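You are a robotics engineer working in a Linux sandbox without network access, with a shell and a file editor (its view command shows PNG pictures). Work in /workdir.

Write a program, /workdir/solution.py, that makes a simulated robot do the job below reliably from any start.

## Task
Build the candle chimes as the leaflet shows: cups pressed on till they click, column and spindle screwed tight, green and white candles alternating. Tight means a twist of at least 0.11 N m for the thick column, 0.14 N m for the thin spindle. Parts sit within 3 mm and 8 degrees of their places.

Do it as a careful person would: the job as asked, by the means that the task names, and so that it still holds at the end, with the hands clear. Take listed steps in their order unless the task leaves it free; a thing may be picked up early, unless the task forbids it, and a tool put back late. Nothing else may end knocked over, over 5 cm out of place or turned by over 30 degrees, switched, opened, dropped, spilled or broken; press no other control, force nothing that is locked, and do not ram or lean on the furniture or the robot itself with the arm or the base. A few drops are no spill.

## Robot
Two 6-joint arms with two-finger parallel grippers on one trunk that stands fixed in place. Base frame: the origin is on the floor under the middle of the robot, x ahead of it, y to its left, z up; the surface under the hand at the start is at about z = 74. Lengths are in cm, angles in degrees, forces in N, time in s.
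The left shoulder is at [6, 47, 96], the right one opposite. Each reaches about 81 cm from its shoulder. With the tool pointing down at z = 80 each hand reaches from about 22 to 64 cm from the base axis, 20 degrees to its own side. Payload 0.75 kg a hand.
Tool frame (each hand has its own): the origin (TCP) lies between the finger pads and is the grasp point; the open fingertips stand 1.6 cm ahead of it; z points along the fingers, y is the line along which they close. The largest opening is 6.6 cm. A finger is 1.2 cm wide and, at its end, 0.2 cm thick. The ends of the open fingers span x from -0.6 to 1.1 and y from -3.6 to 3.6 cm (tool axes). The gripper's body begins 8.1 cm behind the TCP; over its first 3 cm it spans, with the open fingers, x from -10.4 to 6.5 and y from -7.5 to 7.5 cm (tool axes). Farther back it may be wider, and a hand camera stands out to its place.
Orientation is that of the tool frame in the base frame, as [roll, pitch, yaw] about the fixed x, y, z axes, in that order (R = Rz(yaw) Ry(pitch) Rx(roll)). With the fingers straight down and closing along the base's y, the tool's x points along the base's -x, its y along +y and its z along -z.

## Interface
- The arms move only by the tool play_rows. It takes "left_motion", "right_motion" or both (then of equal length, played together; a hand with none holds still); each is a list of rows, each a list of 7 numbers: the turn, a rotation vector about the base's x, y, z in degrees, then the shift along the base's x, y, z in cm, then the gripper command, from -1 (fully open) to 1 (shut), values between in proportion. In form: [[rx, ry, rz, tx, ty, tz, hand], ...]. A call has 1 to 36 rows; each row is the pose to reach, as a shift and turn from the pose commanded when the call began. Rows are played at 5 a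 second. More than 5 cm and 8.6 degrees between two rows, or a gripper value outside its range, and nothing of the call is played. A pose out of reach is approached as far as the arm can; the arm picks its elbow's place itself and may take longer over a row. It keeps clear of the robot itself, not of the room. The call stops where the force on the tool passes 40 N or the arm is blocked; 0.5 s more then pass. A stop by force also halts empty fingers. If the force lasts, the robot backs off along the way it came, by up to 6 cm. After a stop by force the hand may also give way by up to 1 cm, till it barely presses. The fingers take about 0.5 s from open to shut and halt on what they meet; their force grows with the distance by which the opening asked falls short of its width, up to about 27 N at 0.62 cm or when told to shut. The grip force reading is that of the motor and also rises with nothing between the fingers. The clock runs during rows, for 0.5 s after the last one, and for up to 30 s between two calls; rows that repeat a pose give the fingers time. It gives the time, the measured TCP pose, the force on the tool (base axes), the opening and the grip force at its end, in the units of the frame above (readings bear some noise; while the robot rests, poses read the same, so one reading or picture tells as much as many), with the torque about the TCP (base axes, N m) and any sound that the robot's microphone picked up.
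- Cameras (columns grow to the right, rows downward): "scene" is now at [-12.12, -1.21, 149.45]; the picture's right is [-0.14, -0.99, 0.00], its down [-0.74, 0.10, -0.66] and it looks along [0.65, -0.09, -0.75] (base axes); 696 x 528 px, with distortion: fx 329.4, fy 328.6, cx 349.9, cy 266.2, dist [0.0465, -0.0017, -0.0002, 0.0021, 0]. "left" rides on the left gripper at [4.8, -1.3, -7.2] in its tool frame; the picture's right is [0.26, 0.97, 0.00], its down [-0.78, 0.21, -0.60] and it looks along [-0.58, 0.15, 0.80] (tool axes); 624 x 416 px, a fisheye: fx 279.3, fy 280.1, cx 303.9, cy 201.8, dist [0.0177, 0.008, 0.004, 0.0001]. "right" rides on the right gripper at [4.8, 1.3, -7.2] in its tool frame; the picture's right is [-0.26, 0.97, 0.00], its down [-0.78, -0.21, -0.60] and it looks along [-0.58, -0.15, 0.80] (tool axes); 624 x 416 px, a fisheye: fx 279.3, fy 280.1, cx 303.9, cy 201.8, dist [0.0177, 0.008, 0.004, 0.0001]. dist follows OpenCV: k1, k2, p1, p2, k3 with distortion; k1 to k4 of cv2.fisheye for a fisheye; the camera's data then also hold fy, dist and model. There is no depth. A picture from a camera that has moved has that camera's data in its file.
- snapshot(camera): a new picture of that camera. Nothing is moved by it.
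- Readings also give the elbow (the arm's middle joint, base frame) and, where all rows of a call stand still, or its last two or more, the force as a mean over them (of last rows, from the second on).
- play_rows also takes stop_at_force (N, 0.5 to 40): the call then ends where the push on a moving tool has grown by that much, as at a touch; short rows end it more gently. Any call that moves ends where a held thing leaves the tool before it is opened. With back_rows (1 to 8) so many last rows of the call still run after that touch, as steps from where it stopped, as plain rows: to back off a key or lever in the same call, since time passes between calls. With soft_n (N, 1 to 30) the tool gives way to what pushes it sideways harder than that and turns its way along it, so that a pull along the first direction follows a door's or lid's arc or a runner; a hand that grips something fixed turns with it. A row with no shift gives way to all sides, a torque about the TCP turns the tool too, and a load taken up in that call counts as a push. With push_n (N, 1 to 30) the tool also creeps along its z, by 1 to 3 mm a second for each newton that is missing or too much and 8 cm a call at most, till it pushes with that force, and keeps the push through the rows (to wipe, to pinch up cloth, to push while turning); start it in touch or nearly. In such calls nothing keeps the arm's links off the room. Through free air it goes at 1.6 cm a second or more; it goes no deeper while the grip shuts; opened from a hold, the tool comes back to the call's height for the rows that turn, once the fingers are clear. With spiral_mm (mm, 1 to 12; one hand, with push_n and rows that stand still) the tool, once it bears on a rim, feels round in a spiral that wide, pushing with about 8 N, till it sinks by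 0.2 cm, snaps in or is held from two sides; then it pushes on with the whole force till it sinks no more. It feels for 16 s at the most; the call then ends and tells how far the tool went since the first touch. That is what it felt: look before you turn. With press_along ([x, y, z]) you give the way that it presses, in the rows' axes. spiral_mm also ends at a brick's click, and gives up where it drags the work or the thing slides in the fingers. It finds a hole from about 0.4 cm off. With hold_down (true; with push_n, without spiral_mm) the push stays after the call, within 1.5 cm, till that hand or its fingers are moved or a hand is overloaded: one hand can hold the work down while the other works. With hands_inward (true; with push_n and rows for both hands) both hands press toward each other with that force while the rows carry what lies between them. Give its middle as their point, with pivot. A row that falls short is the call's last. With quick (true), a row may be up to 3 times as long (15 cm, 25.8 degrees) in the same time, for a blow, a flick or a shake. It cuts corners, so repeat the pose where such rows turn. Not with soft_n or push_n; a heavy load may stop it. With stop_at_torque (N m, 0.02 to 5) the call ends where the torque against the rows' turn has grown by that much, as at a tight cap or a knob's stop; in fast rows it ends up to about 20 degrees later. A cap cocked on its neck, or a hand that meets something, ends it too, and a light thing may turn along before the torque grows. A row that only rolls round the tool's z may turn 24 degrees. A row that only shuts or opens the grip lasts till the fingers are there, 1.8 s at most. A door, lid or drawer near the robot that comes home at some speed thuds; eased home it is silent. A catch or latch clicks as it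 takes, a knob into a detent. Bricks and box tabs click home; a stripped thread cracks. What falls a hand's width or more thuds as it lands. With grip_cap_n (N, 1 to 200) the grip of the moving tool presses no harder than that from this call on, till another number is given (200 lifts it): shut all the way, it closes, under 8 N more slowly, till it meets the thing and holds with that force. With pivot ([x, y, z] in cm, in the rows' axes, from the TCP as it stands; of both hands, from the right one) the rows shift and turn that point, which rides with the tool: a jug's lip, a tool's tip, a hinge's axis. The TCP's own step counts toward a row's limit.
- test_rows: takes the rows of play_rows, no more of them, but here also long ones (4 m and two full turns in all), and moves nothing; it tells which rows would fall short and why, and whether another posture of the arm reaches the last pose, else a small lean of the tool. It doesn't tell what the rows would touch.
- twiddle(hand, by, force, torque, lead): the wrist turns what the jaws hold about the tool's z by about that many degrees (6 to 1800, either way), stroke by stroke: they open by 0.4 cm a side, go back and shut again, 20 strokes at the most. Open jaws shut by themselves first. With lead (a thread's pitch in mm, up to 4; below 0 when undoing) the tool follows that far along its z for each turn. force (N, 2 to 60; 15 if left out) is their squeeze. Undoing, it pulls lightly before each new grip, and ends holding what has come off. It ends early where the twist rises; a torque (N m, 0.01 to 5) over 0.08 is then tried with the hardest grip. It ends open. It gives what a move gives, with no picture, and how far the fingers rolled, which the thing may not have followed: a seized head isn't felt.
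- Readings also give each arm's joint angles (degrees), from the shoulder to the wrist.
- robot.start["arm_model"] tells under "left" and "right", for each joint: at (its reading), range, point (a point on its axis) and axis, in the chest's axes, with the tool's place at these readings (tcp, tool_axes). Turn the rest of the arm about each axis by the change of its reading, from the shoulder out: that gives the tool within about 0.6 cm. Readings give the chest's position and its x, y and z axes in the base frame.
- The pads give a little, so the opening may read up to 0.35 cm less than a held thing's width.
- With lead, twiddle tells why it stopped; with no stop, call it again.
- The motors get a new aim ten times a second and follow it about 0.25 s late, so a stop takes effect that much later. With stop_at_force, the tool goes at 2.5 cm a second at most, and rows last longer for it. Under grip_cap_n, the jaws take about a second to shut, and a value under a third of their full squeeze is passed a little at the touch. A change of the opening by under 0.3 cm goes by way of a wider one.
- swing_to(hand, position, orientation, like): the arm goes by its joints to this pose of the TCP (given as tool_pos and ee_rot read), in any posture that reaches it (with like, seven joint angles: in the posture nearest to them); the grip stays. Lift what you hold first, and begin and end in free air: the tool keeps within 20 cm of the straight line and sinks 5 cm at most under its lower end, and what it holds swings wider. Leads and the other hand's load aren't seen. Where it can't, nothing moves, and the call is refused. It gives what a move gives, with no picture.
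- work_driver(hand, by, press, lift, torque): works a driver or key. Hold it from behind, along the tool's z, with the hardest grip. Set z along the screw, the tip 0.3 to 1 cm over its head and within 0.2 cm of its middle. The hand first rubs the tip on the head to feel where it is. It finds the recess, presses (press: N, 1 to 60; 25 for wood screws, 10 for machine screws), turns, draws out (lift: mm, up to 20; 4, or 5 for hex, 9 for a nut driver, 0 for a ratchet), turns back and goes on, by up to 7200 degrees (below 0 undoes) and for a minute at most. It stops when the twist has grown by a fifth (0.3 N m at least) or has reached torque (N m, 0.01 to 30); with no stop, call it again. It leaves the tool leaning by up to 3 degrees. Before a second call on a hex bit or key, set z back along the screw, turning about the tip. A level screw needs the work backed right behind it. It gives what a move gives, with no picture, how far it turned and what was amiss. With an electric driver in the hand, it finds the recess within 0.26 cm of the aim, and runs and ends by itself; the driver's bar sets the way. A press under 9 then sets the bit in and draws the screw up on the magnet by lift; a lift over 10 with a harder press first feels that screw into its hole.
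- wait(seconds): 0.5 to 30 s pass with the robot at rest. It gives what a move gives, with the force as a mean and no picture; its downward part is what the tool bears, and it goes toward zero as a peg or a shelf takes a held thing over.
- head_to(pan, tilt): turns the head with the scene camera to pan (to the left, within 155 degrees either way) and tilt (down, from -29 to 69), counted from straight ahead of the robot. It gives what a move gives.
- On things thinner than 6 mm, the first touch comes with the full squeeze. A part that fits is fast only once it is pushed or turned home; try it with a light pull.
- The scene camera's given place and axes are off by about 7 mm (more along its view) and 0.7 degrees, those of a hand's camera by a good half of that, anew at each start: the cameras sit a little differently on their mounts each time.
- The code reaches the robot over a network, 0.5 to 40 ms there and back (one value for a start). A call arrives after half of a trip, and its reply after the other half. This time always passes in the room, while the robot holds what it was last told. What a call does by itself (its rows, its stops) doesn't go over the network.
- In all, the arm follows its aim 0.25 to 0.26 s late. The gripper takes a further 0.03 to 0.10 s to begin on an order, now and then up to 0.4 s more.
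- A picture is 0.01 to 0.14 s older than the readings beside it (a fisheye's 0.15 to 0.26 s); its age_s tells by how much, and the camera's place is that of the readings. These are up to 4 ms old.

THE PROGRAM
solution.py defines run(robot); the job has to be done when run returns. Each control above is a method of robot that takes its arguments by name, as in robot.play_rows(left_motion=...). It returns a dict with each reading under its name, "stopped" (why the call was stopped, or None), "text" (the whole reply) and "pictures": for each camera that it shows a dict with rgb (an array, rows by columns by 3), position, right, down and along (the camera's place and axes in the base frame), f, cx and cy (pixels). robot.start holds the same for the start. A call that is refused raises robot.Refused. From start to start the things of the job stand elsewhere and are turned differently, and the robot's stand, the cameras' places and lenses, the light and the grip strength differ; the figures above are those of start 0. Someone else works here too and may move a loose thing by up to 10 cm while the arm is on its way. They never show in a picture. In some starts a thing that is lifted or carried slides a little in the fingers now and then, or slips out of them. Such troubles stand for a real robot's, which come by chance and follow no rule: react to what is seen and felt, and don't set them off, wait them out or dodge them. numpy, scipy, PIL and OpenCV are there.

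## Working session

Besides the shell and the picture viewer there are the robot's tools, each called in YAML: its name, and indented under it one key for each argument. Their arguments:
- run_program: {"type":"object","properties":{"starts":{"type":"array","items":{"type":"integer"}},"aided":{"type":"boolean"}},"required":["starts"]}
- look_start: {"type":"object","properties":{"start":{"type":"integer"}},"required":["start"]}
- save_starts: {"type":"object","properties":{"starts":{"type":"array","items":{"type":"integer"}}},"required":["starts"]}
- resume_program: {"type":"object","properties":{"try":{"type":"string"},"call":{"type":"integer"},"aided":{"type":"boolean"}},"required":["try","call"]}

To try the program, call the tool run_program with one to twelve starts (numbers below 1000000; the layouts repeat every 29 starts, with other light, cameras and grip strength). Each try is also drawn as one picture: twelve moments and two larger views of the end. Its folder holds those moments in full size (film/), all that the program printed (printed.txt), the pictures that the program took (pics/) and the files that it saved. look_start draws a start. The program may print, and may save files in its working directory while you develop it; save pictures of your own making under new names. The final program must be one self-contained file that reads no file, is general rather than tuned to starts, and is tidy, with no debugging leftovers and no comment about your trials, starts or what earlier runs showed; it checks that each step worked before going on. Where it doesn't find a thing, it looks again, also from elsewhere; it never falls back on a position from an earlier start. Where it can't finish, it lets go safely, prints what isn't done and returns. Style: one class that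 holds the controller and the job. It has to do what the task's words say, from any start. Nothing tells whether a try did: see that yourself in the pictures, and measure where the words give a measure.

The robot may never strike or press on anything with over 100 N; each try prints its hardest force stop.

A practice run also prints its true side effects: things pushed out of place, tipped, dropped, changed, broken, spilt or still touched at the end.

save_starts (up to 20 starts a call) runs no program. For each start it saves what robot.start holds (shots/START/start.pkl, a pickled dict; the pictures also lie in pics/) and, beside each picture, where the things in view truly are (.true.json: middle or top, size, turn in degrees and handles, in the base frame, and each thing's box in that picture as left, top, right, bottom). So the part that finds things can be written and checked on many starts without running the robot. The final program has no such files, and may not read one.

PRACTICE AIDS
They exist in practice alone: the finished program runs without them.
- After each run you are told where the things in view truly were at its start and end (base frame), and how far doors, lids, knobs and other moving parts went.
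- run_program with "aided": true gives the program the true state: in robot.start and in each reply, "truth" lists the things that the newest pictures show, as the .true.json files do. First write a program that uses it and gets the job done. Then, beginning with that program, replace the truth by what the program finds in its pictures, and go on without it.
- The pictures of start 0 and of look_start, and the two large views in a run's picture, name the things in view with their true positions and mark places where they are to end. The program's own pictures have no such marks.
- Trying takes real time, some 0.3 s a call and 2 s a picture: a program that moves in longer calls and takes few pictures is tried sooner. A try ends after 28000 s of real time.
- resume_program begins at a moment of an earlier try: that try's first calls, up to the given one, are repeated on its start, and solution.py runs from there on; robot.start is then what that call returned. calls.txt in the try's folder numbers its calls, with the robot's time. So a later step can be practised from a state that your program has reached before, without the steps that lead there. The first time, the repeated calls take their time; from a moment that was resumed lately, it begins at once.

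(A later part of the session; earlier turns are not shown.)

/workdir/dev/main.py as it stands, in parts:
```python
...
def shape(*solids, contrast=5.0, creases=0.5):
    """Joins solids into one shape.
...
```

run_program:
  starts: [520024,520025,520026,520027,520028,520029,520030,520031,520032,520033,520034,520035]

```text
start 520024: the program ran to its end; ended at 230 s after 94 calls; force stops 0; side effects: none; picture: runs/074_start520024/film.png
truly, at the start (base frame, cm): chimes foot middle [57.4, -3.3, 75.1], turned -26.0 degrees; green chime candle middle [47.3, 27.1, 77.6], turned -89.0 degrees; white chime candle middle [47.4, 22.1, 77.6], turned -89.0 degrees; green chime candle middle [47.5, 17.1, 77.6], turned -89.0 degrees; white chime candle middle [47.6, 12.1, 77.6], turned -89.0 degrees; bell bar middle [34.9, -4.1, 74.9], turned -44.0 degrees; bell middle [38.9, -28.5, 75.3], turned -129.0 degrees; bell middle [56.3, -25.3, 75.3], turned 23.0 degrees; fan wheel middle [60.4, -47.5, 75.7], turned -180.0 degrees; clover striker middle [62.4, -19.4, 79.0], turned -82.0 degrees; clover striker middle [63.2, -25.5, 79.0], turned -82.0 degrees; candle cup middle [53.9, 31.5, 75.4], turned 47.0 degrees; candle cup middle [43.5, 36.6, 75.4], turned -118.0 degrees; candle cup middle [58.7, 11.2, 75.4], turned 95.0 degrees; candle cup middle [61.9, 43.8, 75.4], turned 0.0 degrees; thick column middle [34.7, 3.8, 77.8], turned -10.0 degrees
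truly, at the end (base frame, cm): chimes foot middle [66.6, -1.7, 75.1], turned -26.0 degrees; green chime candle middle [47.3, 27.1, 77.6], turned -89.0 degrees; white chime candle middle [47.4, 22.1, 77.6], turned -89.0 degrees; green chime candle middle [47.5, 17.1, 77.6], turned -89.0 degrees; white chime candle middle [47.6, 12.1, 77.6], turned -89.0 degrees; bell bar middle [38.1, 2.2, 74.9], turned -45.0 degrees; bell middle [38.9, -28.5, 75.3], turned -129.0 degrees; bell middle [56.3, -25.3, 75.3], turned 23.0 degrees; fan wheel middle [60.4, -47.5, 75.7], turned -180.0 degrees; clover striker middle [62.4, -19.4, 79.0], turned -82.0 degrees; clover striker middle [63.2, -25.5, 79.0], turned -82.0 degrees; candle cup middle [53.9, 31.5, 75.4], turned 47.0 degrees; candle cup middle [43.5, 36.6, 75.4], turned -118.0 degrees; candle cup middle [58.7, 11.2, 75.4], turned 95.0 degrees; candle cup middle [61.9, 43.8, 75.4], turned 0.0 degrees; thick column middle [33.9, 18.3, 77.8], turned 5.0 degrees
Trying again: foot 1 is not where it was.
Cannot go on: no hand can bring cup 4 to its seat.
Not done: cup 1, cup 2, cup 3, cup 4, column 1, bar 1, spindle 1, bell 1, bell 2, candle 1, candle 2, candle 3, candle 4, wheel 1, striker 1, striker 2.

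start 520025: the program ran to its end; ended at 990 s after 582 calls; force stops 0; side effects: none; picture: runs/074_start520025/film.png
truly, at the start (base frame, cm): chimes foot middle [52.5, 3.8, 75.1], turned -175.0 degrees; green chime candle middle [57.1, 32.1, 77.6], turned -97.0 degrees; white chime candle middle [56.5, 27.1, 77.6], turned -97.0 degrees; green chime candle middle [55.9, 22.1, 77.6], turned -97.0 degrees; white chime candle middle [55.3, 17.2, 77.6], turned -97.0 degrees; bell bar middle [35.4, -16.2, 76.1], turned -116.0 degrees; bell middle [41.3, -32.6, 75.3], turned -142.0 degrees; bell middle [32.4, 5.9, 75.3], turned 68.0 degrees; fan wheel middle [58.8, -48.5, 75.7], turned -126.0 degrees; clover striker middle [54.6, -24.7, 79.0], turned -75.0 degrees; clover striker middle [56.1, -30.6, 79.0], turned -75.0 degrees; candle cup middle [46.7, 23.5, 75.4], turned 24.0 degrees; candle cup middle [48.6, 33.5, 75.4], turned 153.0 degrees; candle cup middle [53.9, -17.5, 75.4], turned -128.0 degrees; candle cup middle [30.0, 19.5, 75.4], turned 76.0 degrees; thick column middle [62.0, 17.4, 77.8], turned 65.0 degrees
truly, at the end (base frame, cm): chimes foot middle [32.4, 3.4, 75.1], turned -175.0 degrees; green chime candle middle [36.4, 0.1, 79.2], turned 50.0 degrees; white chime candle middle [29.0, -0.6, 79.2], turned -10.0 degrees; green chime candle middle [28.4, 6.8, 79.2], turned 19.0 degrees; white chime candle middle [35.8, 7.3, 79.2], turned 125.0 degrees; bell bar middle [32.5, 3.3, 82.5], turned -82.0 degrees; bell middle [31.9, 7.7, 83.6], turned -88.0 degrees; bell middle [33.1, -1.2, 83.6], turned 105.0 degrees; fan wheel middle [32.5, 3.4, 90.3], turned 4.0 degrees; clover striker middle [39.4, 3.9, 87.8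], turned 96.0 degrees; clover striker middle [25.7, 2.9, 87.8], turned -86.0 degrees; candle cup middle [28.4, 6.8, 76.2], turned -3.0 degrees; candle cup middle [29.0, -0.6, 76.2], turned 112.0 degrees; candle cup middle [36.4, 0.0, 76.2], turned -110.0 degrees; candle cup middle [35.8, 7.4, 76.2], turned 65.0 degrees; thick column middle [32.4, 3.4, 79.2], turned -169.0 degrees
The chimes are built.

start 520026: the program ran to its end; ended at 1234 s after 714 calls; force stops 0; side effects: none; picture: runs/074_start520026/film.png
truly, at the start (base frame, cm): chimes foot middle [55.1, 3.7, 75.1], turned 149.0 degrees; green chime candle middle [52.7, 42.1, 77.6], turned -81.0 degrees; white chime candle middle [53.4, 37.2, 77.6], turned -81.0 degrees; green chime candle middle [54.2, 32.2, 77.6], turned -81.0 degrees; white chime candle middle [54.9, 27.3, 77.6], turned -81.0 degrees; bell bar middle [54.9, -27.6, 74.9], turned 150.0 degrees; bell middle [34.1, -27.7, 75.3], turned -6.0 degrees; bell middle [35.6, -7.7, 75.3], turned 23.0 degrees; fan wheel middle [42.1, -42.3, 75.7], turned 165.0 degrees; clover striker middle [57.3, -14.5, 79.0], turned -86.0 degrees; clover striker middle [57.7, -20.5, 79.0], turned -86.0 degrees; candle cup middle [33.9, 39.1, 75.4], turned -11.0 degrees; candle cup middle [25.6, 7.8, 75.4], turned 170.0 degrees; candle cup middle [32.7, 5.1, 75.4], turned 123.0 degrees; candle cup middle [74.5, 29.3, 75.4], turned 47.0 degrees; thick column middle [46.4, 20.2, 77.8], turned -140.0 degrees
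truly, at the end (base frame, cm): chimes foot middle [34.3, 4.3, 75.1], turned 144.0 degrees; green chime candle middle [29.2, 3.4, 79.2], turned 9.0 degrees; white chime candle middle [35.2, -0.8, 79.2], turned -171.0 degrees; white chime candle middle [33.5, 9.5, 79.2], turned -110.0 degrees; bell bar middle [34.3, 4.3, 82.5], turned 147.0 degrees; bell middle [30.5, 6.8, 83.6], turned -174.0 degrees; bell middle [38.1, 1.8, 83.6], turned 125.0 degrees; fan wheel middle [34.3, 4.3, 90.3], turned -125.0 degrees; clover striker middle [38.3, 9.9, 87.8], turned -35.0 degrees; clover striker middle [30.2, -1.3, 87.8], turned -36.0 degrees; candle cup middle [29.1, 3.5, 76.2], turned -58.0 degrees; candle cup middle [33.4, 9.5, 76.2], turned -179.0 degrees; candle cup middle [35.2, -0.8, 76.2], turned 1.0 degrees; thick column middle [34.3, 4.3, 79.2], turned 27.0 degrees; thin spindle middle [34.3, 4.3, 86.5], turned 115.0 degrees; candle block middle [53.7, 34.6, 74.9], turned -81.0 degrees
Trying again: bell 1 has not gone onto its seat.
Trying again: wheel 1 is not where it was.
Trying again: striker 1 has shifted.
The chimes are built.

start 520027: the program ran to its end; ended at 982 s after 595 calls; force stops 0; side effects: none; picture: runs/074_start520027/film.png
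truly, at the start (base frame, cm): chimes foot middle [25.8, -4.8, 75.1], turned 35.0 degrees; green chime candle middle [37.4, 32.1, 77.6], turned -65.0 degrees; white chime candle middle [39.6, 27.6, 77.6], turned -65.0 degrees; green chime candle middle [41.7, 23.1, 77.6], turned -65.0 degrees; white chime candle middle [43.8, 18.6, 77.6], turned -65.0 degrees; bell bar middle [33.7, -23.1, 74.9], turned 107.0 degrees; bell middle [28.4, -32.8, 75.3], turned 96.0 degrees; bell middle [31.8, -43.0, 75.3], turned -110.0 degrees; fan wheel middle [49.6, -47.2, 75.7], turned 3.0 degrees; clover striker middle [49.4, -22.0, 79.0], turned -104.0 degrees; clover striker middle [47.8, -27.9, 79.0], turned -104.0 degrees; candle cup middle [47.1, -7.9, 75.4], turned -79.0 degrees; candle cup middle [24.6, 34.5, 75.4], turned -12.0 degrees; candle cup middle [54.5, -3.0, 75.4], turned 109.0 degrees; candle cup middle [28.2, 15.7, 75.4], turned -141.0 degrees; thick column middle [57.7, 11.9, 77.8], turned 40.0 degrees
truly, at the end (base frame, cm): chimes foot middle [30.5, 0.5, 75.1], turned 27.0 degrees; green chime candle middle [35.5, -1.0, 79.2], turned 42.0 degrees; white chime candle middle [29.0, -4.5, 79.2], turned 117.0 degrees; green chime candle middle [25.5, 2.2, 79.2], turned 162.0 degrees; white chime candle middle [32.2, 5.5, 79.2], turned 43.0 degrees; bell bar middle [30.5, 0.5, 82.5], turned 121.0 degrees; bell middle [32.8, -3.4, 83.6], turned 53.0 degrees; bell middle [28.3, 4.4, 83.6], turned 154.0 degrees; fan wheel middle [30.5, 0.5, 90.3], turned 30.0 degrees; clover striker middle [24.5, -3.0, 87.8], turned 118.0 degrees; clover striker middle [36.5, 3.9, 87.8], turned 122.0 degrees; candle cup middle [25.5, 2.1, 76.2], turned 10.0 degrees; candle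 cup middle [29.0, -4.4, 76.2], turned 45.0 degrees; candle cup middle [35.5, -1.0, 76.2], turned 108.0 degrees; candle cup middle [32.1, 5.5, 76.2], turned -159.0 degrees; thick column middle [30.5, 0.5, 79.2], turned 170.0 degrees
The chimes are built.

start 520028: the program ran to its end; ended at 986 s after 579 calls; force stops 0; side effects: none; picture: runs/074_start520028/film.png
truly, at the start (base frame, cm): chimes foot middle [38.9, -5.7, 75.1], turned -80.0 degrees; green chime candle middle [41.4, 27.6, 77.6], turned -103.0 degrees; white chime candle middle [40.4, 22.7, 77.6], turned -103.0 degrees; green chime candle middle [39.3, 17.8, 77.6], turned -103.0 degrees; white chime candle middle [38.2, 12.9, 77.6], turned -103.0 degrees; bell bar middle [58.5, -4.9, 74.9], turned -23.0 degrees; bell middle [25.5, -13.5, 75.3], turned -169.0 degrees; bell middle [62.7, -27.3, 75.3], turned -63.0 degrees; fan wheel middle [47.2, -44.7, 75.7], turned 172.0 degrees; clover striker middle [46.2, -21.0, 79.0], turned -87.0 degrees; clover striker middle [46.4, -27.1, 79.0], turned -87.0 degrees; candle cup middle [61.7, 1.5, 75.4], turned 8.0 degrees; candle cup middle [25.4, 31.1, 75.4], turned 167.0 degrees; candle cup middle [30.7, 7.8, 75.4], turned -4.0 degrees; candle cup middle [49.6, 22.0, 75.4], turned 1.0 degrees; thick column middle [32.2, 19.4, 77.8], turned -47.0 degrees
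truly, at the end (base frame, cm): chimes foot middle [30.7, 1.2, 75.1], turned -84.0 degrees; green chime candle middle [26.6, 4.6, 79.2], turned 81.0 degrees; white chime candle middle [34.1, 5.2, 79.2], turned -24.0 degrees; green chime candle middle [34.7, -2.1, 79.2], turned 141.0 degrees; white chime candle middle [27.4, -2.9, 79.2], turned -175.0 degrees; bell bar middle [30.8, 1.3, 82.5], turned 99.0 degrees; bell middle [30.1, 5.8, 83.6], turned -100.0 degrees; bell middle [31.5, -3.1, 83.6], turned -9.0 degrees; fan wheel middle [30.7, 1.2, 90.3], turned -175.0 degrees; clover striker middle [37.6, 1.9, 87.8], turned -84.0 degrees; clover striker middle [23.8, 0.6, 87.8], turned -84.0 degrees; candle cup middle [34.8, -2.1, 76.2], turned -60.0 degrees; candle cup middle [26.7, 4.6, 76.2], turned 142.0 degrees; candle cup middle [27.4, -2.8, 76.2], turned 133.0 degrees; candle cup middle [34.1, 5.3, 76.2], turned -24.0 degrees; thick column middle [30.7, 1.2, 79.2], turned -160.0 degrees
The chimes are built.

start 520029: the program ran to its end; ended at 1213 s after 685 calls; force stops 0; side effects: none; picture: runs/074_start520029/film.png
truly, at the start (base frame, cm): chimes foot middle [43.2, -11.2, 75.1], turned 100.0 degrees; green chime candle middle [47.7, 20.2, 77.6], turned -102.0 degrees; white chime candle middle [46.6, 15.3, 77.6], turned -102.0 degrees; green chime candle middle [45.6, 10.4, 77.6], turned -102.0 degrees; white chime candle middle [44.5, 5.6, 77.6], turned -102.0 degrees; bell bar middle [28.7, -39.9, 74.9], turned -122.0 degrees; bell middle [31.3, -28.2, 75.3], turned 40.0 degrees; bell middle [29.5, -11.3, 75.3], turned 131.0 degrees; fan wheel middle [54.0, -41.3, 75.7], turned -106.0 degrees; clover striker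 middle [59.4, -15.4, 79.0], turned -80.0 degrees; clover striker middle [60.3, -21.4, 79.0], turned -80.0 degrees; candle cup middle [49.3, 30.3, 75.4], turned -38.0 degrees; candle cup middle [38.4, 10.2, 75.4], turned -167.0 degrees; candle cup middle [59.0, 6.2, 75.4], turned 16.0 degrees; candle cup middle [64.5, -3.1, 75.4], turned 169.0 degrees; thick column middle [62.0, 28.1, 77.8], turned -10.0 degrees
truly, at the end (base frame, cm): chimes foot middle [34.3, 2.6, 75.1], turned 102.0 degrees; green chime candle middle [29.8, 5.4, 79.2], turned 28.0 degrees; white chime candle middle [37.2, 6.9, 79.2], turned 27.0 degrees; green chime candle middle [38.7, -0.3, 79.2], turned 147.0 degrees; white chime candle middle [31.4, -1.8, 79.2], turned -35.0 degrees; bell bar middle [34.3, 2.6, 82.5], turned 105.0 degrees; bell middle [35.5, -1.7, 83.6], turned 28.0 degrees; bell middle [33.2, 6.9, 83.6], turned 103.0 degrees; fan wheel middle [34.2, 2.6, 90.3], turned 11.0 degrees; clover striker middle [41.0, 3.9, 87.8], turned -77.0 degrees; clover striker middle [27.4, 1.2, 87.8], turned -79.0 degrees; candle cup middle [29.9, 5.4, 76.2], turned -72.0 degrees; candle cup middle [31.4, -1.8, 76.2], turned 142.0 degrees; candle cup middle [38.6, -0.3, 76.2], turned -17.0 degrees; candle cup middle [37.1, 7.0, 76.2], turned -149.0 degrees; thick column middle [34.3, 2.6, 79.2], turned -96.0 degrees
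Trying again: bell 1 has not gone onto its seat.
Trying again: bell 1 has not gone onto its seat.
Trying again: bell 1 has not gone onto its seat.
Trying again: bell 1 has not gone onto its seat.
Trying again: bell 1 has not gone onto its seat.
Trying again: wheel 1 is not where it was.
The chimes are built.

start 520030: the program ran to its end; ended at 988 s after 600 calls; force stops 0; side effects: none; picture: runs/074_start520030/film.png
truly, at the start (base frame, cm): chimes foot middle [38.1, -11.7, 75.1], turned 110.0 degrees; green chime candle middle [43.5, 17.1, 77.6], turned -98.0 degrees; white chime candle middle [42.8, 12.2, 77.6], turned -98.0 degrees; green chime candle middle [42.1, 7.2, 77.6], turned -98.0 degrees; white chime candle middle [41.5, 2.3, 77.6], turned -98.0 degrees; bell bar middle [35.0, -27.6, 76.0], turned -20.0 degrees; bell middle [51.6, -17.6, 75.3], turned -87.0 degrees; bell middle [51.6, -27.0, 75.3], turned 103.0 degrees; fan wheel middle [46.9, -53.2, 75.7], turned 133.0 degrees; clover striker middle [45.6, -27.9, 79.0], turned -91.0 degrees; clover striker middle [45.4, -33.9, 79.0], turned -91.0 degrees; candle cup middle [33.0, 14.3, 75.4], turned -130.0 degrees; candle cup middle [22.9, 5.3, 75.4], turned -133.0 degrees; candle cup middle [21.2, -4.8, 75.4], turned -110.0 degrees; candle cup middle [51.5, 7.9, 75.4], turned -64.0 degrees; thick column middle [58.1, 23.5, 77.8], turned 0.0 degrees
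truly, at the end (base frame, cm): chimes foot middle [30.2, -0.8, 75.1], turned 105.0 degrees; green chime candle middle [25.7, 1.7, 79.2], turned 32.0 degrees; white chime candle middle [32.9, 3.8, 79.2], turned 47.0 degrees; green chime candle middle [34.8, -3.4, 79.2], turned 91.0 degrees; white chime candle middle [27.6, -5.4, 79.2], turned -134.0 degrees; bell bar middle [30.2, -0.9, 82.5], turned 108.0 degrees; bell middle [28.8, 3.4, 83.6], turned 20.0 degrees; bell middle [31.6, -5.2, 83.6], turned 48.0 degrees; fan wheel middle [30.3, -0.8, 90.3], turned -164.0 degrees; clover striker middle [37.0, 1.0, 87.8], turned 106.0 degrees; clover striker middle [23.7, -2.7, 87.8], turned -74.0 degrees; candle cup middle [34.8, -3.4, 76.2], turned -144.0 degrees; candle cup middle [27.6, -5.4, 76.2], turned -147.0 degrees; candle cup middle [32.8, 3.7, 76.2], turned 111.0 degrees; candle cup middle [25.7, 1.8, 76.2], turned -124.0 degrees; thick column middle [30.2, -0.8, 79.2], turned -103.0 degrees
The chimes are built.

start 520031: the program ran to its end; ended at 628 s after 297 calls; force stops 0; side effects: none; picture: runs/074_start520031/film.png
truly, at the start (base frame, cm): chimes foot middle [48.6, -13.2, 75.1], turned 98.0 degrees; green chime candle middle [55.5, 19.4, 77.6], turned -104.0 degrees; white chime candle middle [54.4, 14.6, 77.6], turned -104.0 degrees; green chime candle middle [53.2, 9.7, 77.6], turned -104.0 degrees; white chime candle middle [52.0, 4.9, 77.6], turned -104.0 degrees; bell bar middle [32.1, -4.1, 74.9], turned -16.0 degrees; bell middle [33.3, -41.4, 75.3], turned -126.0 degrees; bell middle [46.3, -42.8, 75.3], turned -77.0 degrees; fan wheel middle [41.4, -62.6, 75.7], turned -142.0 degrees; clover striker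 middle [58.9, -32.4, 79.0], turned -106.0 degrees; clover striker middle [57.2, -38.2, 79.0], turned -106.0 degrees; candle cup middle [34.7, -12.7, 75.4], turned -113.0 degrees; candle cup middle [61.7, -9.9, 75.4], turned -163.0 degrees; candle cup middle [36.3, 12.2, 75.4], turned 113.0 degrees; candle cup middle [31.0, 22.5, 75.4], turned -160.0 degrees; thick column middle [50.7, 34.3, 77.8], turned 103.0 degrees
truly, at the end (base frame, cm): chimes foot middle [34.0, 2.0, 75.1], turned 99.0 degrees; green chime candle middle [55.5, 19.4, 77.6], turned -104.0 degrees; white chime candle middle [54.4, 14.6, 77.6], turned -104.0 degrees; green chime candle middle [53.2, 9.7, 77.6], turned -104.0 degrees; white chime candle middle [52.0, 4.9, 77.6], turned -104.0 degrees; bell bar middle [32.0, 10.5, 74.9], turned 20.0 degrees; bell middle [33.3, -41.4, 75.3], turned -126.0 degrees; bell middle [46.3, -42.8, 75.3], turned -77.0 degrees; fan wheel middle [41.4, -62.6, 75.7], turned -142.0 degrees; clover striker middle [58.9, -32.4, 79.0], turned -106.0 degrees; clover striker middle [57.2, -38.2, 79.0], turned -106.0 degrees; candle cup middle [30.9, -2.2, 76.2], turned -111.0 degrees; candle cup middle [37.1, 6.2, 76.2], turned -109.0 degrees; candle cup middle [38.2, -1.1, 76.2], turned 75.0 degrees; candle cup middle [29.8, 5.1, 76.2], turned 179.0 degrees; thick column middle [34.0, 2.0, 79.2], turned -130.0 degrees
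Trying again: bar 1 is not where it was.
Trying again: column 1 has not gone onto its seat.
Trying again: bar 1 is not where it was.
Trying again: bar 1 has shifted.
Trying again: bar 1 has shifted.
Cannot go on: no hand can bring bar 1 to its seat.
Not done: bar 1, spindle 1, bell 1, bell 2, candle 1, candle 2, candle 3, candle 4, wheel 1, striker 1, striker 2.

start 520032: the program ran to its end; ended at 1116 s after 640 calls; force stops 0; side effects: none; picture: runs/074_start520032/film.png
truly, at the start (base frame, cm): chimes foot middle [40.5, -6.4, 75.1], turned -117.0 degrees; green chime candle middle [44.5, 24.9, 77.6], turned -92.0 degrees; white chime candle middle [44.3, 19.9, 77.6], turned -92.0 degrees; green chime candle middle [44.2, 14.9, 77.6], turned -92.0 degrees; white chime candle middle [44.1, 9.9, 77.6], turned -92.0 degrees; bell bar middle [58.0, -37.5, 74.9], turned -152.0 degrees; bell middle [31.3, -23.3, 75.3], turned 131.0 degrees; bell middle [25.4, -9.6, 75.3], turned 129.0 degrees; fan wheel middle [43.1, -48.0, 75.7], turned -174.0 degrees; clover striker middle [49.9, -22.8, 79.0], turned -57.0 degrees; clover striker middle [53.2, -28.0, 79.0], turned -57.0 degrees; candle cup middle [36.1, 29.3, 75.4], turned -106.0 degrees; candle cup middle [28.8, 15.8, 75.4], turned 3.0 degrees; candle cup middle [58.6, -5.7, 75.4], turned 57.0 degrees; candle cup middle [52.2, 16.5, 75.4], turned -13.0 degrees; thick column middle [25.1, 0.7, 77.8], turned 102.0 degrees
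truly, at the end (base frame, cm): chimes foot middle [31.1, 2.9, 75.1], turned -117.0 degrees; green chime candle middle [36.1, 4.5, 79.2], turned 63.0 degrees; white chime candle middle [29.5, 7.9, 79.2], turned -162.0 degrees; green chime candle middle [26.1, 1.3, 79.2], turned -72.0 degrees; white chime candle middle [32.7, -2.1, 79.2], turned -103.0 degrees; bell bar middle [31.1, 3.0, 82.5], turned -24.0 degrees; bell middle [27.0, 4.8, 83.6], turned 19.0 degrees; bell middle [35.3, 1.2, 83.6], turned 106.0 degrees; fan wheel middle [31.1, 2.9, 90.3], turned -117.0 degrees; clover striker middle [27.9, -3.3, 87.8], turned -25.0 degrees; clover striker middle [34.2, 9.0, 87.8], turned -27.0 degrees; candle cup middle [29.5, 7.9, 76.2], turned -128.0 degrees; candle cup middle [32.7, -2.1, 76.2], turned 51.0 degrees; candle cup middle [26.1, 1.3, 76.2], turned -99.0 degrees; thick column middle [31.1, 2.9, 79.2], turned -19.0 degrees; thin spindle middle [31.1, 2.9, 86.5], turned 46.0 degrees
The chimes are built.

start 520033: the program ran to its end; ended at 1126 s after 661 calls; force stops 0; side effects: none; picture: runs/074_start520033/film.png
truly, at the start (base frame, cm): chimes foot middle [56.6, -8.0, 75.1], turned 6.0 degrees; green chime candle middle [59.2, 24.0, 77.6], turned -67.0 degrees; white chime candle middle [61.2, 19.4, 77.6], turned -67.0 degrees; green chime candle middle [63.2, 14.8, 77.6], turned -67.0 degrees; white chime candle middle [65.2, 10.2, 77.6], turned -67.0 degrees; bell bar middle [44.0, -21.1, 75.8], turned -78.0 degrees; bell middle [29.4, -18.1, 75.3], turned 15.0 degrees; bell middle [42.6, -4.3, 75.3], turned 88.0 degrees; fan wheel middle [50.1, -45.9, 75.7], turned 60.0 degrees; clover striker middle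 [63.6, -21.3, 79.0], turned -107.0 degrees; clover striker middle [61.8, -27.2, 79.0], turned -107.0 degrees; candle cup middle [35.7, 17.0, 75.4], turned 129.0 degrees; candle cup middle [38.5, 26.0, 75.4], turned -13.0 degrees; candle cup middle [34.6, -24.2, 75.4], turned -18.0 degrees; candle cup middle [53.9, 33.7, 75.4], turned 15.0 degrees; thick column middle [29.4, 27.2, 77.8], turned 154.0 degrees
truly, at the end (base frame, cm): chimes foot middle [33.3, 1.5, 75.1], turned 1.0 degrees; green chime candle middle [29.4, 5.1, 79.2], turned -13.0 degrees; white chime candle middle [36.9, 5.2, 79.2], turned 152.0 degrees; green chime candle middle [37.1, -2.1, 79.2], turned -164.0 degrees; white chime candle middle [29.7, -2.3, 79.2], turned -43.0 degrees; bell bar middle [33.2, 1.4, 82.5], turned -85.0 degrees; bell middle [33.6, -3.1, 83.6], turned 21.0 degrees; bell middle [32.8, 5.8, 83.6], turned 80.0 degrees; fan wheel middle [33.3, 1.4, 90.3], turned 2.0 degrees; clover striker middle [26.4, 1.2, 87.8], turned -89.0 degrees; clover striker middle [40.2, 1.7, 87.8], turned -88.0 degrees; candle cup middle [29.7, -2.3, 76.2], turned 98.0 degrees; candle cup middle [37.1, -2.1, 76.2], turned -113.0 degrees; candle cup middle [29.5, 5.1, 76.2], turned 26.0 degrees; candle cup middle [36.9, 5.3, 76.2], turned -28.0 degrees; thick column middle [33.3, 1.5, 79.2], turned -144.0 degrees
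Trying again: cup 4 is not where it was.
Trying again: cup 2 has left the fingers.
Trying again: striker 2 has not gone onto its seat.
The chimes are built.

start 520034: the program ran to its end; ended at 1062 s after 607 calls; force stops 0; side effects: none; picture: runs/074_start520034/film.png
truly, at the start (base frame, cm): chimes foot middle [41.1, -3.5, 75.1], turned 180.0 degrees; green chime candle middle [55.3, 25.2, 77.6], turned -88.0 degrees; white chime candle middle [55.4, 20.2, 77.6], turned -88.0 degrees; green chime candle middle [55.6, 15.2, 77.6], turned -88.0 degrees; white chime candle middle [55.7, 10.2, 77.6], turned -88.0 degrees; bell bar middle [41.6, -19.5, 76.1], turned 107.0 degrees; bell middle [60.1, -35.2, 75.3], turned 142.0 degrees; bell middle [34.5, -36.1, 75.3], turned -123.0 degrees; fan wheel middle [48.4, -54.1, 75.7], turned 22.0 degrees; clover striker middle [49.8, -26.2, 79.0], turned -73.0 degrees; clover striker middle [51.4, -32.1, 79.0], turned -73.0 degrees; candle cup middle [40.6, -31.0, 75.4], turned 169.0 degrees; candle cup middle [47.1, 15.8, 75.4], turned -36.0 degrees; candle cup middle [65.5, 9.4, 75.4], turned -61.0 degrees; candle cup middle [54.1, 0.6, 75.4], turned 71.0 degrees; thick column middle [37.5, 16.2, 77.8], turned 89.0 degrees
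truly, at the end (base frame, cm): chimes foot middle [33.6, 1.5, 75.1], turned 178.0 degrees; green chime candle middle [30.0, 5.3, 79.2], turned 27.0 degrees; white chime candle middle [37.5, 5.0, 79.2], turned 57.0 degrees; green chime candle middle [37.2, -2.3, 79.2], turned 148.0 degrees; white chime candle middle [29.8, -2.1, 79.2], turned -63.0 degrees; bell bar middle [33.7, 1.5, 82.5], turned -90.0 degrees; bell middle [33.7, -2.9, 83.6], turned -172.0 degrees; bell middle [33.7, 6.0, 83.6], turned -75.0 degrees; fan wheel middle [33.6, 1.5, 90.3], turned 180.0 degrees; clover striker middle [40.6, 1.6, 87.8], turned -89.0 degrees; clover striker middle [26.7, 1.6, 87.8], turned -91.0 degrees; candle cup middle [37.5, 5.1, 76.2], turned 100.0 degrees; candle cup middle [37.2, -2.3, 76.2], turned -49.0 degrees; candle cup middle [30.1, 5.4, 76.2], turned -132.0 degrees; candle cup middle [29.8, -2.0, 76.2], turned -141.0 degrees; thick column middle [33.6, 1.5, 79.2], turned -30.0 degrees
Trying again: column 1 has not gone onto its seat.
Trying again: bell 2 is not where it was.
The chimes are built.

start 520035: the program ran to its end; ended at 876 s after 520 calls; force stops 0; side effects: none; picture: runs/074_start520035/film.png
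truly, at the start (base frame, cm): chimes foot middle [37.2, 5.0, 75.1], turned -83.0 degrees; green chime candle middle [57.7, 30.4, 77.6], turned -84.0 degrees; white chime candle middle [58.2, 25.4, 77.6], turned -84.0 degrees; green chime candle middle [58.7, 20.5, 77.6], turned -84.0 degrees; white chime candle middle [59.2, 15.5, 77.6], turned -84.0 degrees; bell bar middle [59.5, 1.9, 74.9], turned 68.0 degrees; bell middle [33.6, -34.0, 75.3], turned -4.0 degrees; bell middle [52.3, -2.0, 75.3], turned -123.0 degrees; fan wheel middle [47.0, -31.3, 75.7], turned 156.0 degrees; clover striker middle [47.0, -12.0, 79.0], turned -89.0 degrees; clover striker middle [47.0, -18.1, 79.0], turned -89.0 degrees; candle cup middle [49.9, 10.7, 75.4], turned 101.0 degrees; candle cup middle [29.1, 45.0, 75.4], turned 172.0 degrees; candle cup middle [42.8, 19.5, 75.4], turned -133.0 degrees; candle cup middle [41.3, 46.9, 75.4], turned -10.0 degrees; thick column middle [34.5, 41.6, 77.8], turned 10.0 degrees
truly, at the end (base frame, cm): chimes foot middle [30.8, 0.9, 75.1], turned -86.0 degrees; green chime candle middle [34.8, -2.5, 79.2], turned 64.0 degrees; white chime candle middle [27.4, -3.0, 79.2], turned -12.0 degrees; green chime candle middle [26.9, 4.3, 79.2], turned -11.0 degrees; white chime candle middle [34.3, 4.8, 79.2], turned 124.0 degrees; bell bar middle [30.9, 0.9, 82.5], turned 96.0 degrees; bell middle [30.4, 5.5, 83.6], turned -162.0 degrees; bell middle [31.4, -3.5, 83.6], turned -57.0 degrees; fan wheel middle [30.8, 0.9, 90.3], turned -175.0 degrees; clover striker middle [37.6, 1.6, 87.8], turned -85.0 degrees; clover striker middle [23.8, 0.3, 87.8], turned -85.0 degrees; candle cup middle [26.9, 4.3, 76.2], turned 48.0 degrees; candle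 cup middle [34.7, -2.6, 76.2], turned 162.0 degrees; candle cup middle [34.3, 4.8, 76.2], turned -168.0 degrees; candle cup middle [27.4, -3.0, 76.2], turned -80.0 degrees; thick column middle [30.8, 0.9, 79.2], turned 146.0 degrees
The chimes are built.
```

View /workdir/runs/074_start520031/film.png

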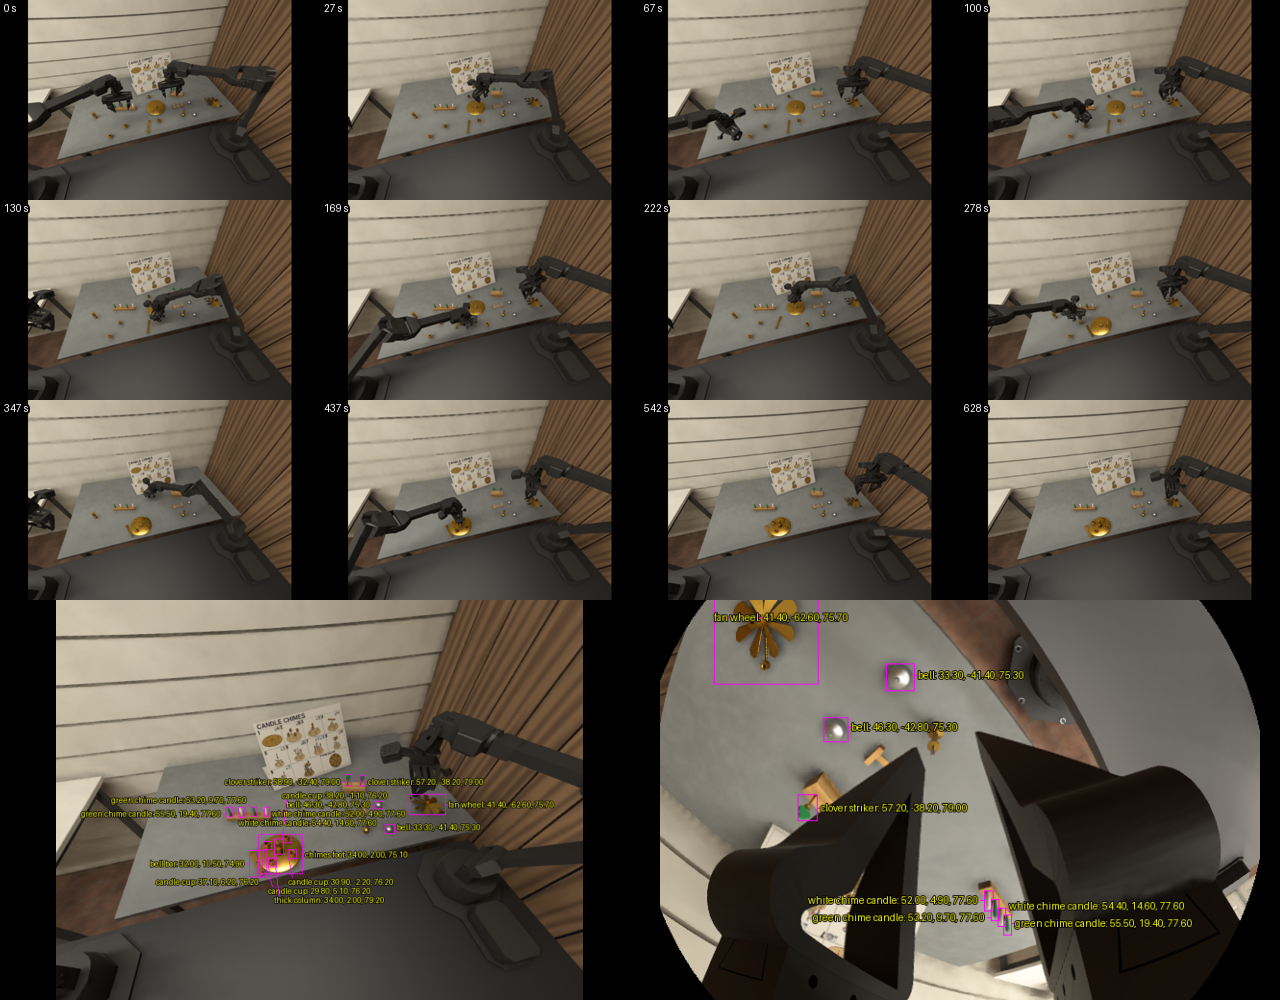

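```bash
cd /workdir; grep -n "^PARTS" -B22 -A32 src/a_head.py; cat dev/pv.py; cat dev/sym.py | head -50; ls runs/074_start520031/pics | grep png | tr '\n' ' ' | sed 's/.png//g'
```

```text
35-BAR_LEAD, TIGHT = 3, 0.24
36-ALL_ROUND = range(0, 360, 15)
37-
38-
39-def handle(height, width, yaws=ALL_ROUND, offset=0.0, penalty=0.0, roll=0):
40-    """A place for the fingertips on a part: how high, how far along its x, and from which sides.
41-
42-    One with a roll serves when the part has tumbled over by so much about its x axis.
43-    """
44-    return SimpleNamespace(**locals())
45-
46-
47-def part(material, count=1, period=0, handles=(), entry=0.0, push=0.2, tilt=55, torque=0.0, holds=()):
48-    """A kind of thing.
49-
50-    It looks the same after a turn by period (0: it is round). It meets its seat entry cm above
51-    home, is aimed push cm below it with the hand tilted by tilt at most, and is screwed on with
52-    torque. A holder has sockets for another kind at the places along its x that holds lists.
53-    """
54-    return SimpleNamespace(**locals())
55-
56-
57:PARTS = {
58-    "foot": part("brass", period=90, handles=[handle(1.45, 0.53)]),
59-    "cup": part("brass", 4, entry=0.8, push=0.9, tilt=20, handles=[
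60-        handle(1.5, 2.0), handle(1.9, 2.8, penalty=4.0, roll=180)]),
61-    "column": part("brass", entry=0.8, push=0.0, tilt=0, torque=0.11, handles=[
62-        handle(2.8, 2.05), handle(6.3, 0.55, penalty=6.0)]),
63-    "bar": part("brass", period=180, entry=1.4, handles=[
64-        handle(0.05, 1.77, (0, 180)), *[handle(0.05, 1.77, (0, 180), x, 1.0) for x in (-2, 2)],
65-        *[handle(0.7, 0.53, ALL_ROUND, x, 5.0) for x in (-PIN_RADIUS, PIN_RADIUS)],
66-        *[handle(0.29, 0.55, (0, 180), x, roll=roll) for x in (-1, 1) for roll in (-90, 90)]]),
67-    "spindle": part("brass", entry=0.8, push=0.0, tilt=0, torque=0.14, handles=[
68-        handle(0.55, 2.05), handle(6.6, 0.48, penalty=4.0)]),
69-    "bell": part("steel", 2, entry=1.2, handles=[
70-        handle(0.03, 3.25), handle(1.1, 3.25, penalty=3.0, roll=180)]),
71-    "candle": part("wax", 4, handles=[handle(4.6, 1.08)], entry=1.5, push=0.1),
72-    "wheel": part("brass", period=180, handles=[handle(1.8, 1.7)], entry=2.2),
73-    "striker": part("striker", 2, period=180, entry=6.15, push=0.0, handles=[
74-        handle(7.1, 0.46, (0, 180)), handle(7.0, 2.4, (90, 270), penalty=9.0),
75-        handle(4.0, 0.32, (90, 270), penalty=4.0)]),
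76-    "rack": part("wood", period=180, holds=("candle", (-7.5, -2.5, 2.5, 7.5))),
77-    "block": part("wood", period=180, holds=("striker", (-3.05, 3.05))),
78-    "rest": part("wood", period=180),
79-}
80-
81-
82-def unit(v):
83-    return v / np.maximum(np.linalg.norm(v, axis=-1, keepdims=True), 1e-9)
84-
85-
86-def pose(shift=(0, 0, 0), turn=(0, 0, 0)):
87-    """The pose with this origin and this rotation vector."""
88-    matrix = np.eye(4)
89-    matrix[:3, :3] = cv2.Rodrigues(np.radians(np.asarray(turn, float)))[0]
import sys,glob,cv2; sys.path.insert(0,'/workdir/dev')
from mont import mont
d=f'/workdir/runs/{sys.argv[1]}'
calls=[l.split()[0] for l in open(d+'/calls.txt') if 'snapshot' in l]
pics=sorted(glob.glob(d+'/pics/*.png'),key=lambda f:int(f.split('/')[-1].split('_')[0]))[3:]
print(len(calls),len(pics))
fs=[pics[calls.index(n)] for n in sys.argv[2:]]
mont([cv2.resize(cv2.imread(f)[::-1,::-1,::-1],(416,277),interpolation=cv2.INTER_AREA) for f in fs],4,tags=[n+f.split('_')[-1][0] for n,f in zip(sys.argv[2:],fs)])
"""symbolic run of the planner over the layouts"""
from sc import *
from harness import KIND
import time,os
cv2.setNumThreads(1)
class Sym(ChimesBuilder):
    def survey(s): return True
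    def find_all(s):
        for t in s.kit: t.sure=True
    def pick(s,arm,t,g):
        e=s.effort(arm,s.where(t)@g.pose,g.width+1.6,5,s.obstacles(t)); s.attach(t,arm,s.where(arm)@inverse(g.pose),np.zeros(6)); s.reading[arm.name+'_opening']=g.width
        s.o.append(f"{t.kind[:3]}{arm.name[0].upper()}{g.tilt}"+('p' if g.penalty>3 else '')+(f"[{e:.0f}]" if e>1.5 else ''))
    def lower(s,arm,t,seat):
        g=SimpleNamespace(pose=inverse(t.local),width=s.reading[arm.name+'_opening']); e,turn=s.best_turn(arm,g,seat,s.obstacles(t),{})
        if e==np.inf: s.o[-1]+='X'; return False
        s.attach(t,seat.parent,s.where(seat.parent)@seat.local@spin(EZ,turn*(t.period>0)),np.zeros(6)); t.seat=seat if seat.parent else None; s.clicks+=1; arm.aim=s.joints_for(arm,s.where(seat.parent)@seat.local@spin(EZ,turn)@g.pose); arm.parked=0; s.arms[arm.side<0].parked=39
        s.o[-1]+=('' if seat.parent else '>T')+(f"({e:.0f})" if e>1.5 else ''); return True
    def screw(s,a,t,seat): t.tight=True
    def square_bar(s,bar,sp): bar.local=bar.local@spin(EZ,-BAR_LEAD); return True
    def sits_well(s,t): return True
    def true_up(s,seat): return True
    def leave(s,*a): return True
    def slide(s,arm,g,way): s.foot.local=pose(way)@s.foot.local; s.foot.relays+=1; s.o.append(f"FOOT{arm.name[0].upper()}{g.tilt}>{s.foot.local[:2,3].round()}")
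def setup(k):
    f=f'/workdir/dev/cache/{k}.pkl'
    s,v,T=start(k); s.__class__=Sym; s.o=[]
    if not os.path.exists(f):
        s.table=table_top(table_maps(v,1)['bare']); s.sight(v); pickle.dump((s.table,{t.kind:s.where(t) for t in s.things if t.kind in('rest','spindle','foot')}),open(f,'wb'))
    s.table,D=pickle.load(open(f,'rb')); d=np.r_[T[0]['centre'][:2]-D.pop('foot')[:2,3],0]; s.table=s.table+d[:2]*(s.table[0,0]>25)
    for t in s.kit: t.found=False; t.parent=None
    def put(kind,P,mat=None):
        t=next(t for t in s.kit if t.kind==kind and not t.found and (kind!='candle' or t.material==mat)); t.found=t.sure=True; t.local=P; return t
    for t in T: put(KIND[t['name']],pose([*t['centre'][:2],t['foot_top_z'][0]+(t['tilt']>5)*.7],EZ*t['yaw']),t['name'][:5])
    for kind,P in D.items():
        if any(t.kind==kind and not t.found for t in s.kit): put(kind,pose(d)@P)
    if not next(t for t in s.kit if t.kind=='spindle').found: put('spindle',pose((71.8,-19.6,74) if k==25 else (60,-40,74))); s.o.append('nospindle')
    for kk,n in (('candle','rack'),('striker','block')):
        m=[t for t in s.things if t.kind==kk]; p=m[0].local.copy(); p[:3,3]=np.r_[np.mean([t.local for t in m],0)[:2,3],74]; h=put(n,p)
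        for t in m: s.attach(t,h,t.local,np.zeros(6))
    for a in s.arms: a.aim=s.read_joints(a)
    s.surveyed=True; return s
if __name__=='__main__':
  os.makedirs('/workdir/dev/cache',exist_ok=True)
  for k in map(int,sys.argv[1:]):
    s=setup(k%29); t0=time.time(); rng=np.random.default_rng(k)
    if k>28:
        for a in s.arms: s.errors[a.slots]=rng.normal(0,1,30).clip(-1.7,1.7)*a.deviations*.8
    try: s.build()
    except LookupError as e: s.o.append('FAIL '+str(e))
    print(k,'%.0fs'%(time.time()-t0),' '.join(s.o),flush=True)
000_left 000_right 000_scene 007_scene 010_right 013_right 015_right 020_left 022_left 025_left 027_left 030_left 034_right 037_right 039_right 044_left 046_left 051_left 053_left 059_left 063_right 066_right 070_right 073_right 078_right 082_left 086_left 091_left 093_left 096_left 100_scene 104_right 107_right 109_right 119_right 121_right 123_right 128_right 130_right 132_right 139_right 143_left 145_left 149_left 151_left 153_left 160_left 162_left 164_left 173_left 175_left 178_left 186_left 190_right 193_right 198_right 200_right 205_right 210_left 212_left 216_left 218_left 220_left 230_left 232_left 234_left 239_left 242_left 244_left 247_left 249_left 251_left 254_left 258_left 265_left 275_left 285_left 295_left 305_left 309_right 313_right 317_scene 320_right 322_right 325_scene 327_right 329_right 334_right 
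```

```bash
cd /workdir; python3 - <<'EOF'
import cv2,glob,numpy as np
d='runs/074_start520031/'
F=sorted(glob.glob(d+'film/*'))
print([f.split('/')[-1] for f in F])
a=[cv2.resize(cv2.imread(f)[240:380,200:410],(416,277),interpolation=cv2.INTER_CUBIC) for f in F[5:9]]
def g(n):
    im=cv2.imread(glob.glob(d+f'pics/{n:03d}_*.png')[0])
    im=cv2.resize(im[240:380,200:410] if im.shape[0]>500 else im[::-1,::-1],(416,277),interpolation=cv2.INTER_AREA); cv2.putText(im,str(n),(4,18),0,.6,(0,255,255),2); return im
b=[g(n) for n in (78,82,86,91,93,96,100,104,107,109,119,121)]
A=a+b
cv2.imwrite('m.png',np.vstack([np.hstack(A[i:i+4]) for i in range(0,16,4)]))
EOF
grep -n snapshot runs/074_start520031/calls.txt | awk '{printf "%s ",$2}' | cut -c1-400
```

```text
['00_0s.png', '01_27s.png', '02_67s.png', '03_100s.png', '04_130s.png', '05_169s.png', '06_222s.png', '07_278s.png', '08_347s.png', '09_437s.png', '10_542s.png', '11_628s.png']
14.7 26.9 33.6 37.6 51.7 54.8 59.2 62.6 67.1 77.3 82.4 87.0 99.7 101.4 105.5 108.0 113.8 127.9 129.7 134.0 136.6 142.4 157.5 160.3 173.8 177.0 184.0 199.2 210.1 221.8 223.3 239.8 244.9 246.7 251.0 255.1 256.6 264.0 278.3 280.1 285.0 289.0 290.5 298.0 303.4 305.0 313.9 317.8 320.5 329.0 345.3 347.0 352.4 358.1 363.9 378.9 380.6 385.0 388.8 390.5 401.4 408.9 410.9 415.2 423.4 425.3 429.0 431.0 433.1
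```

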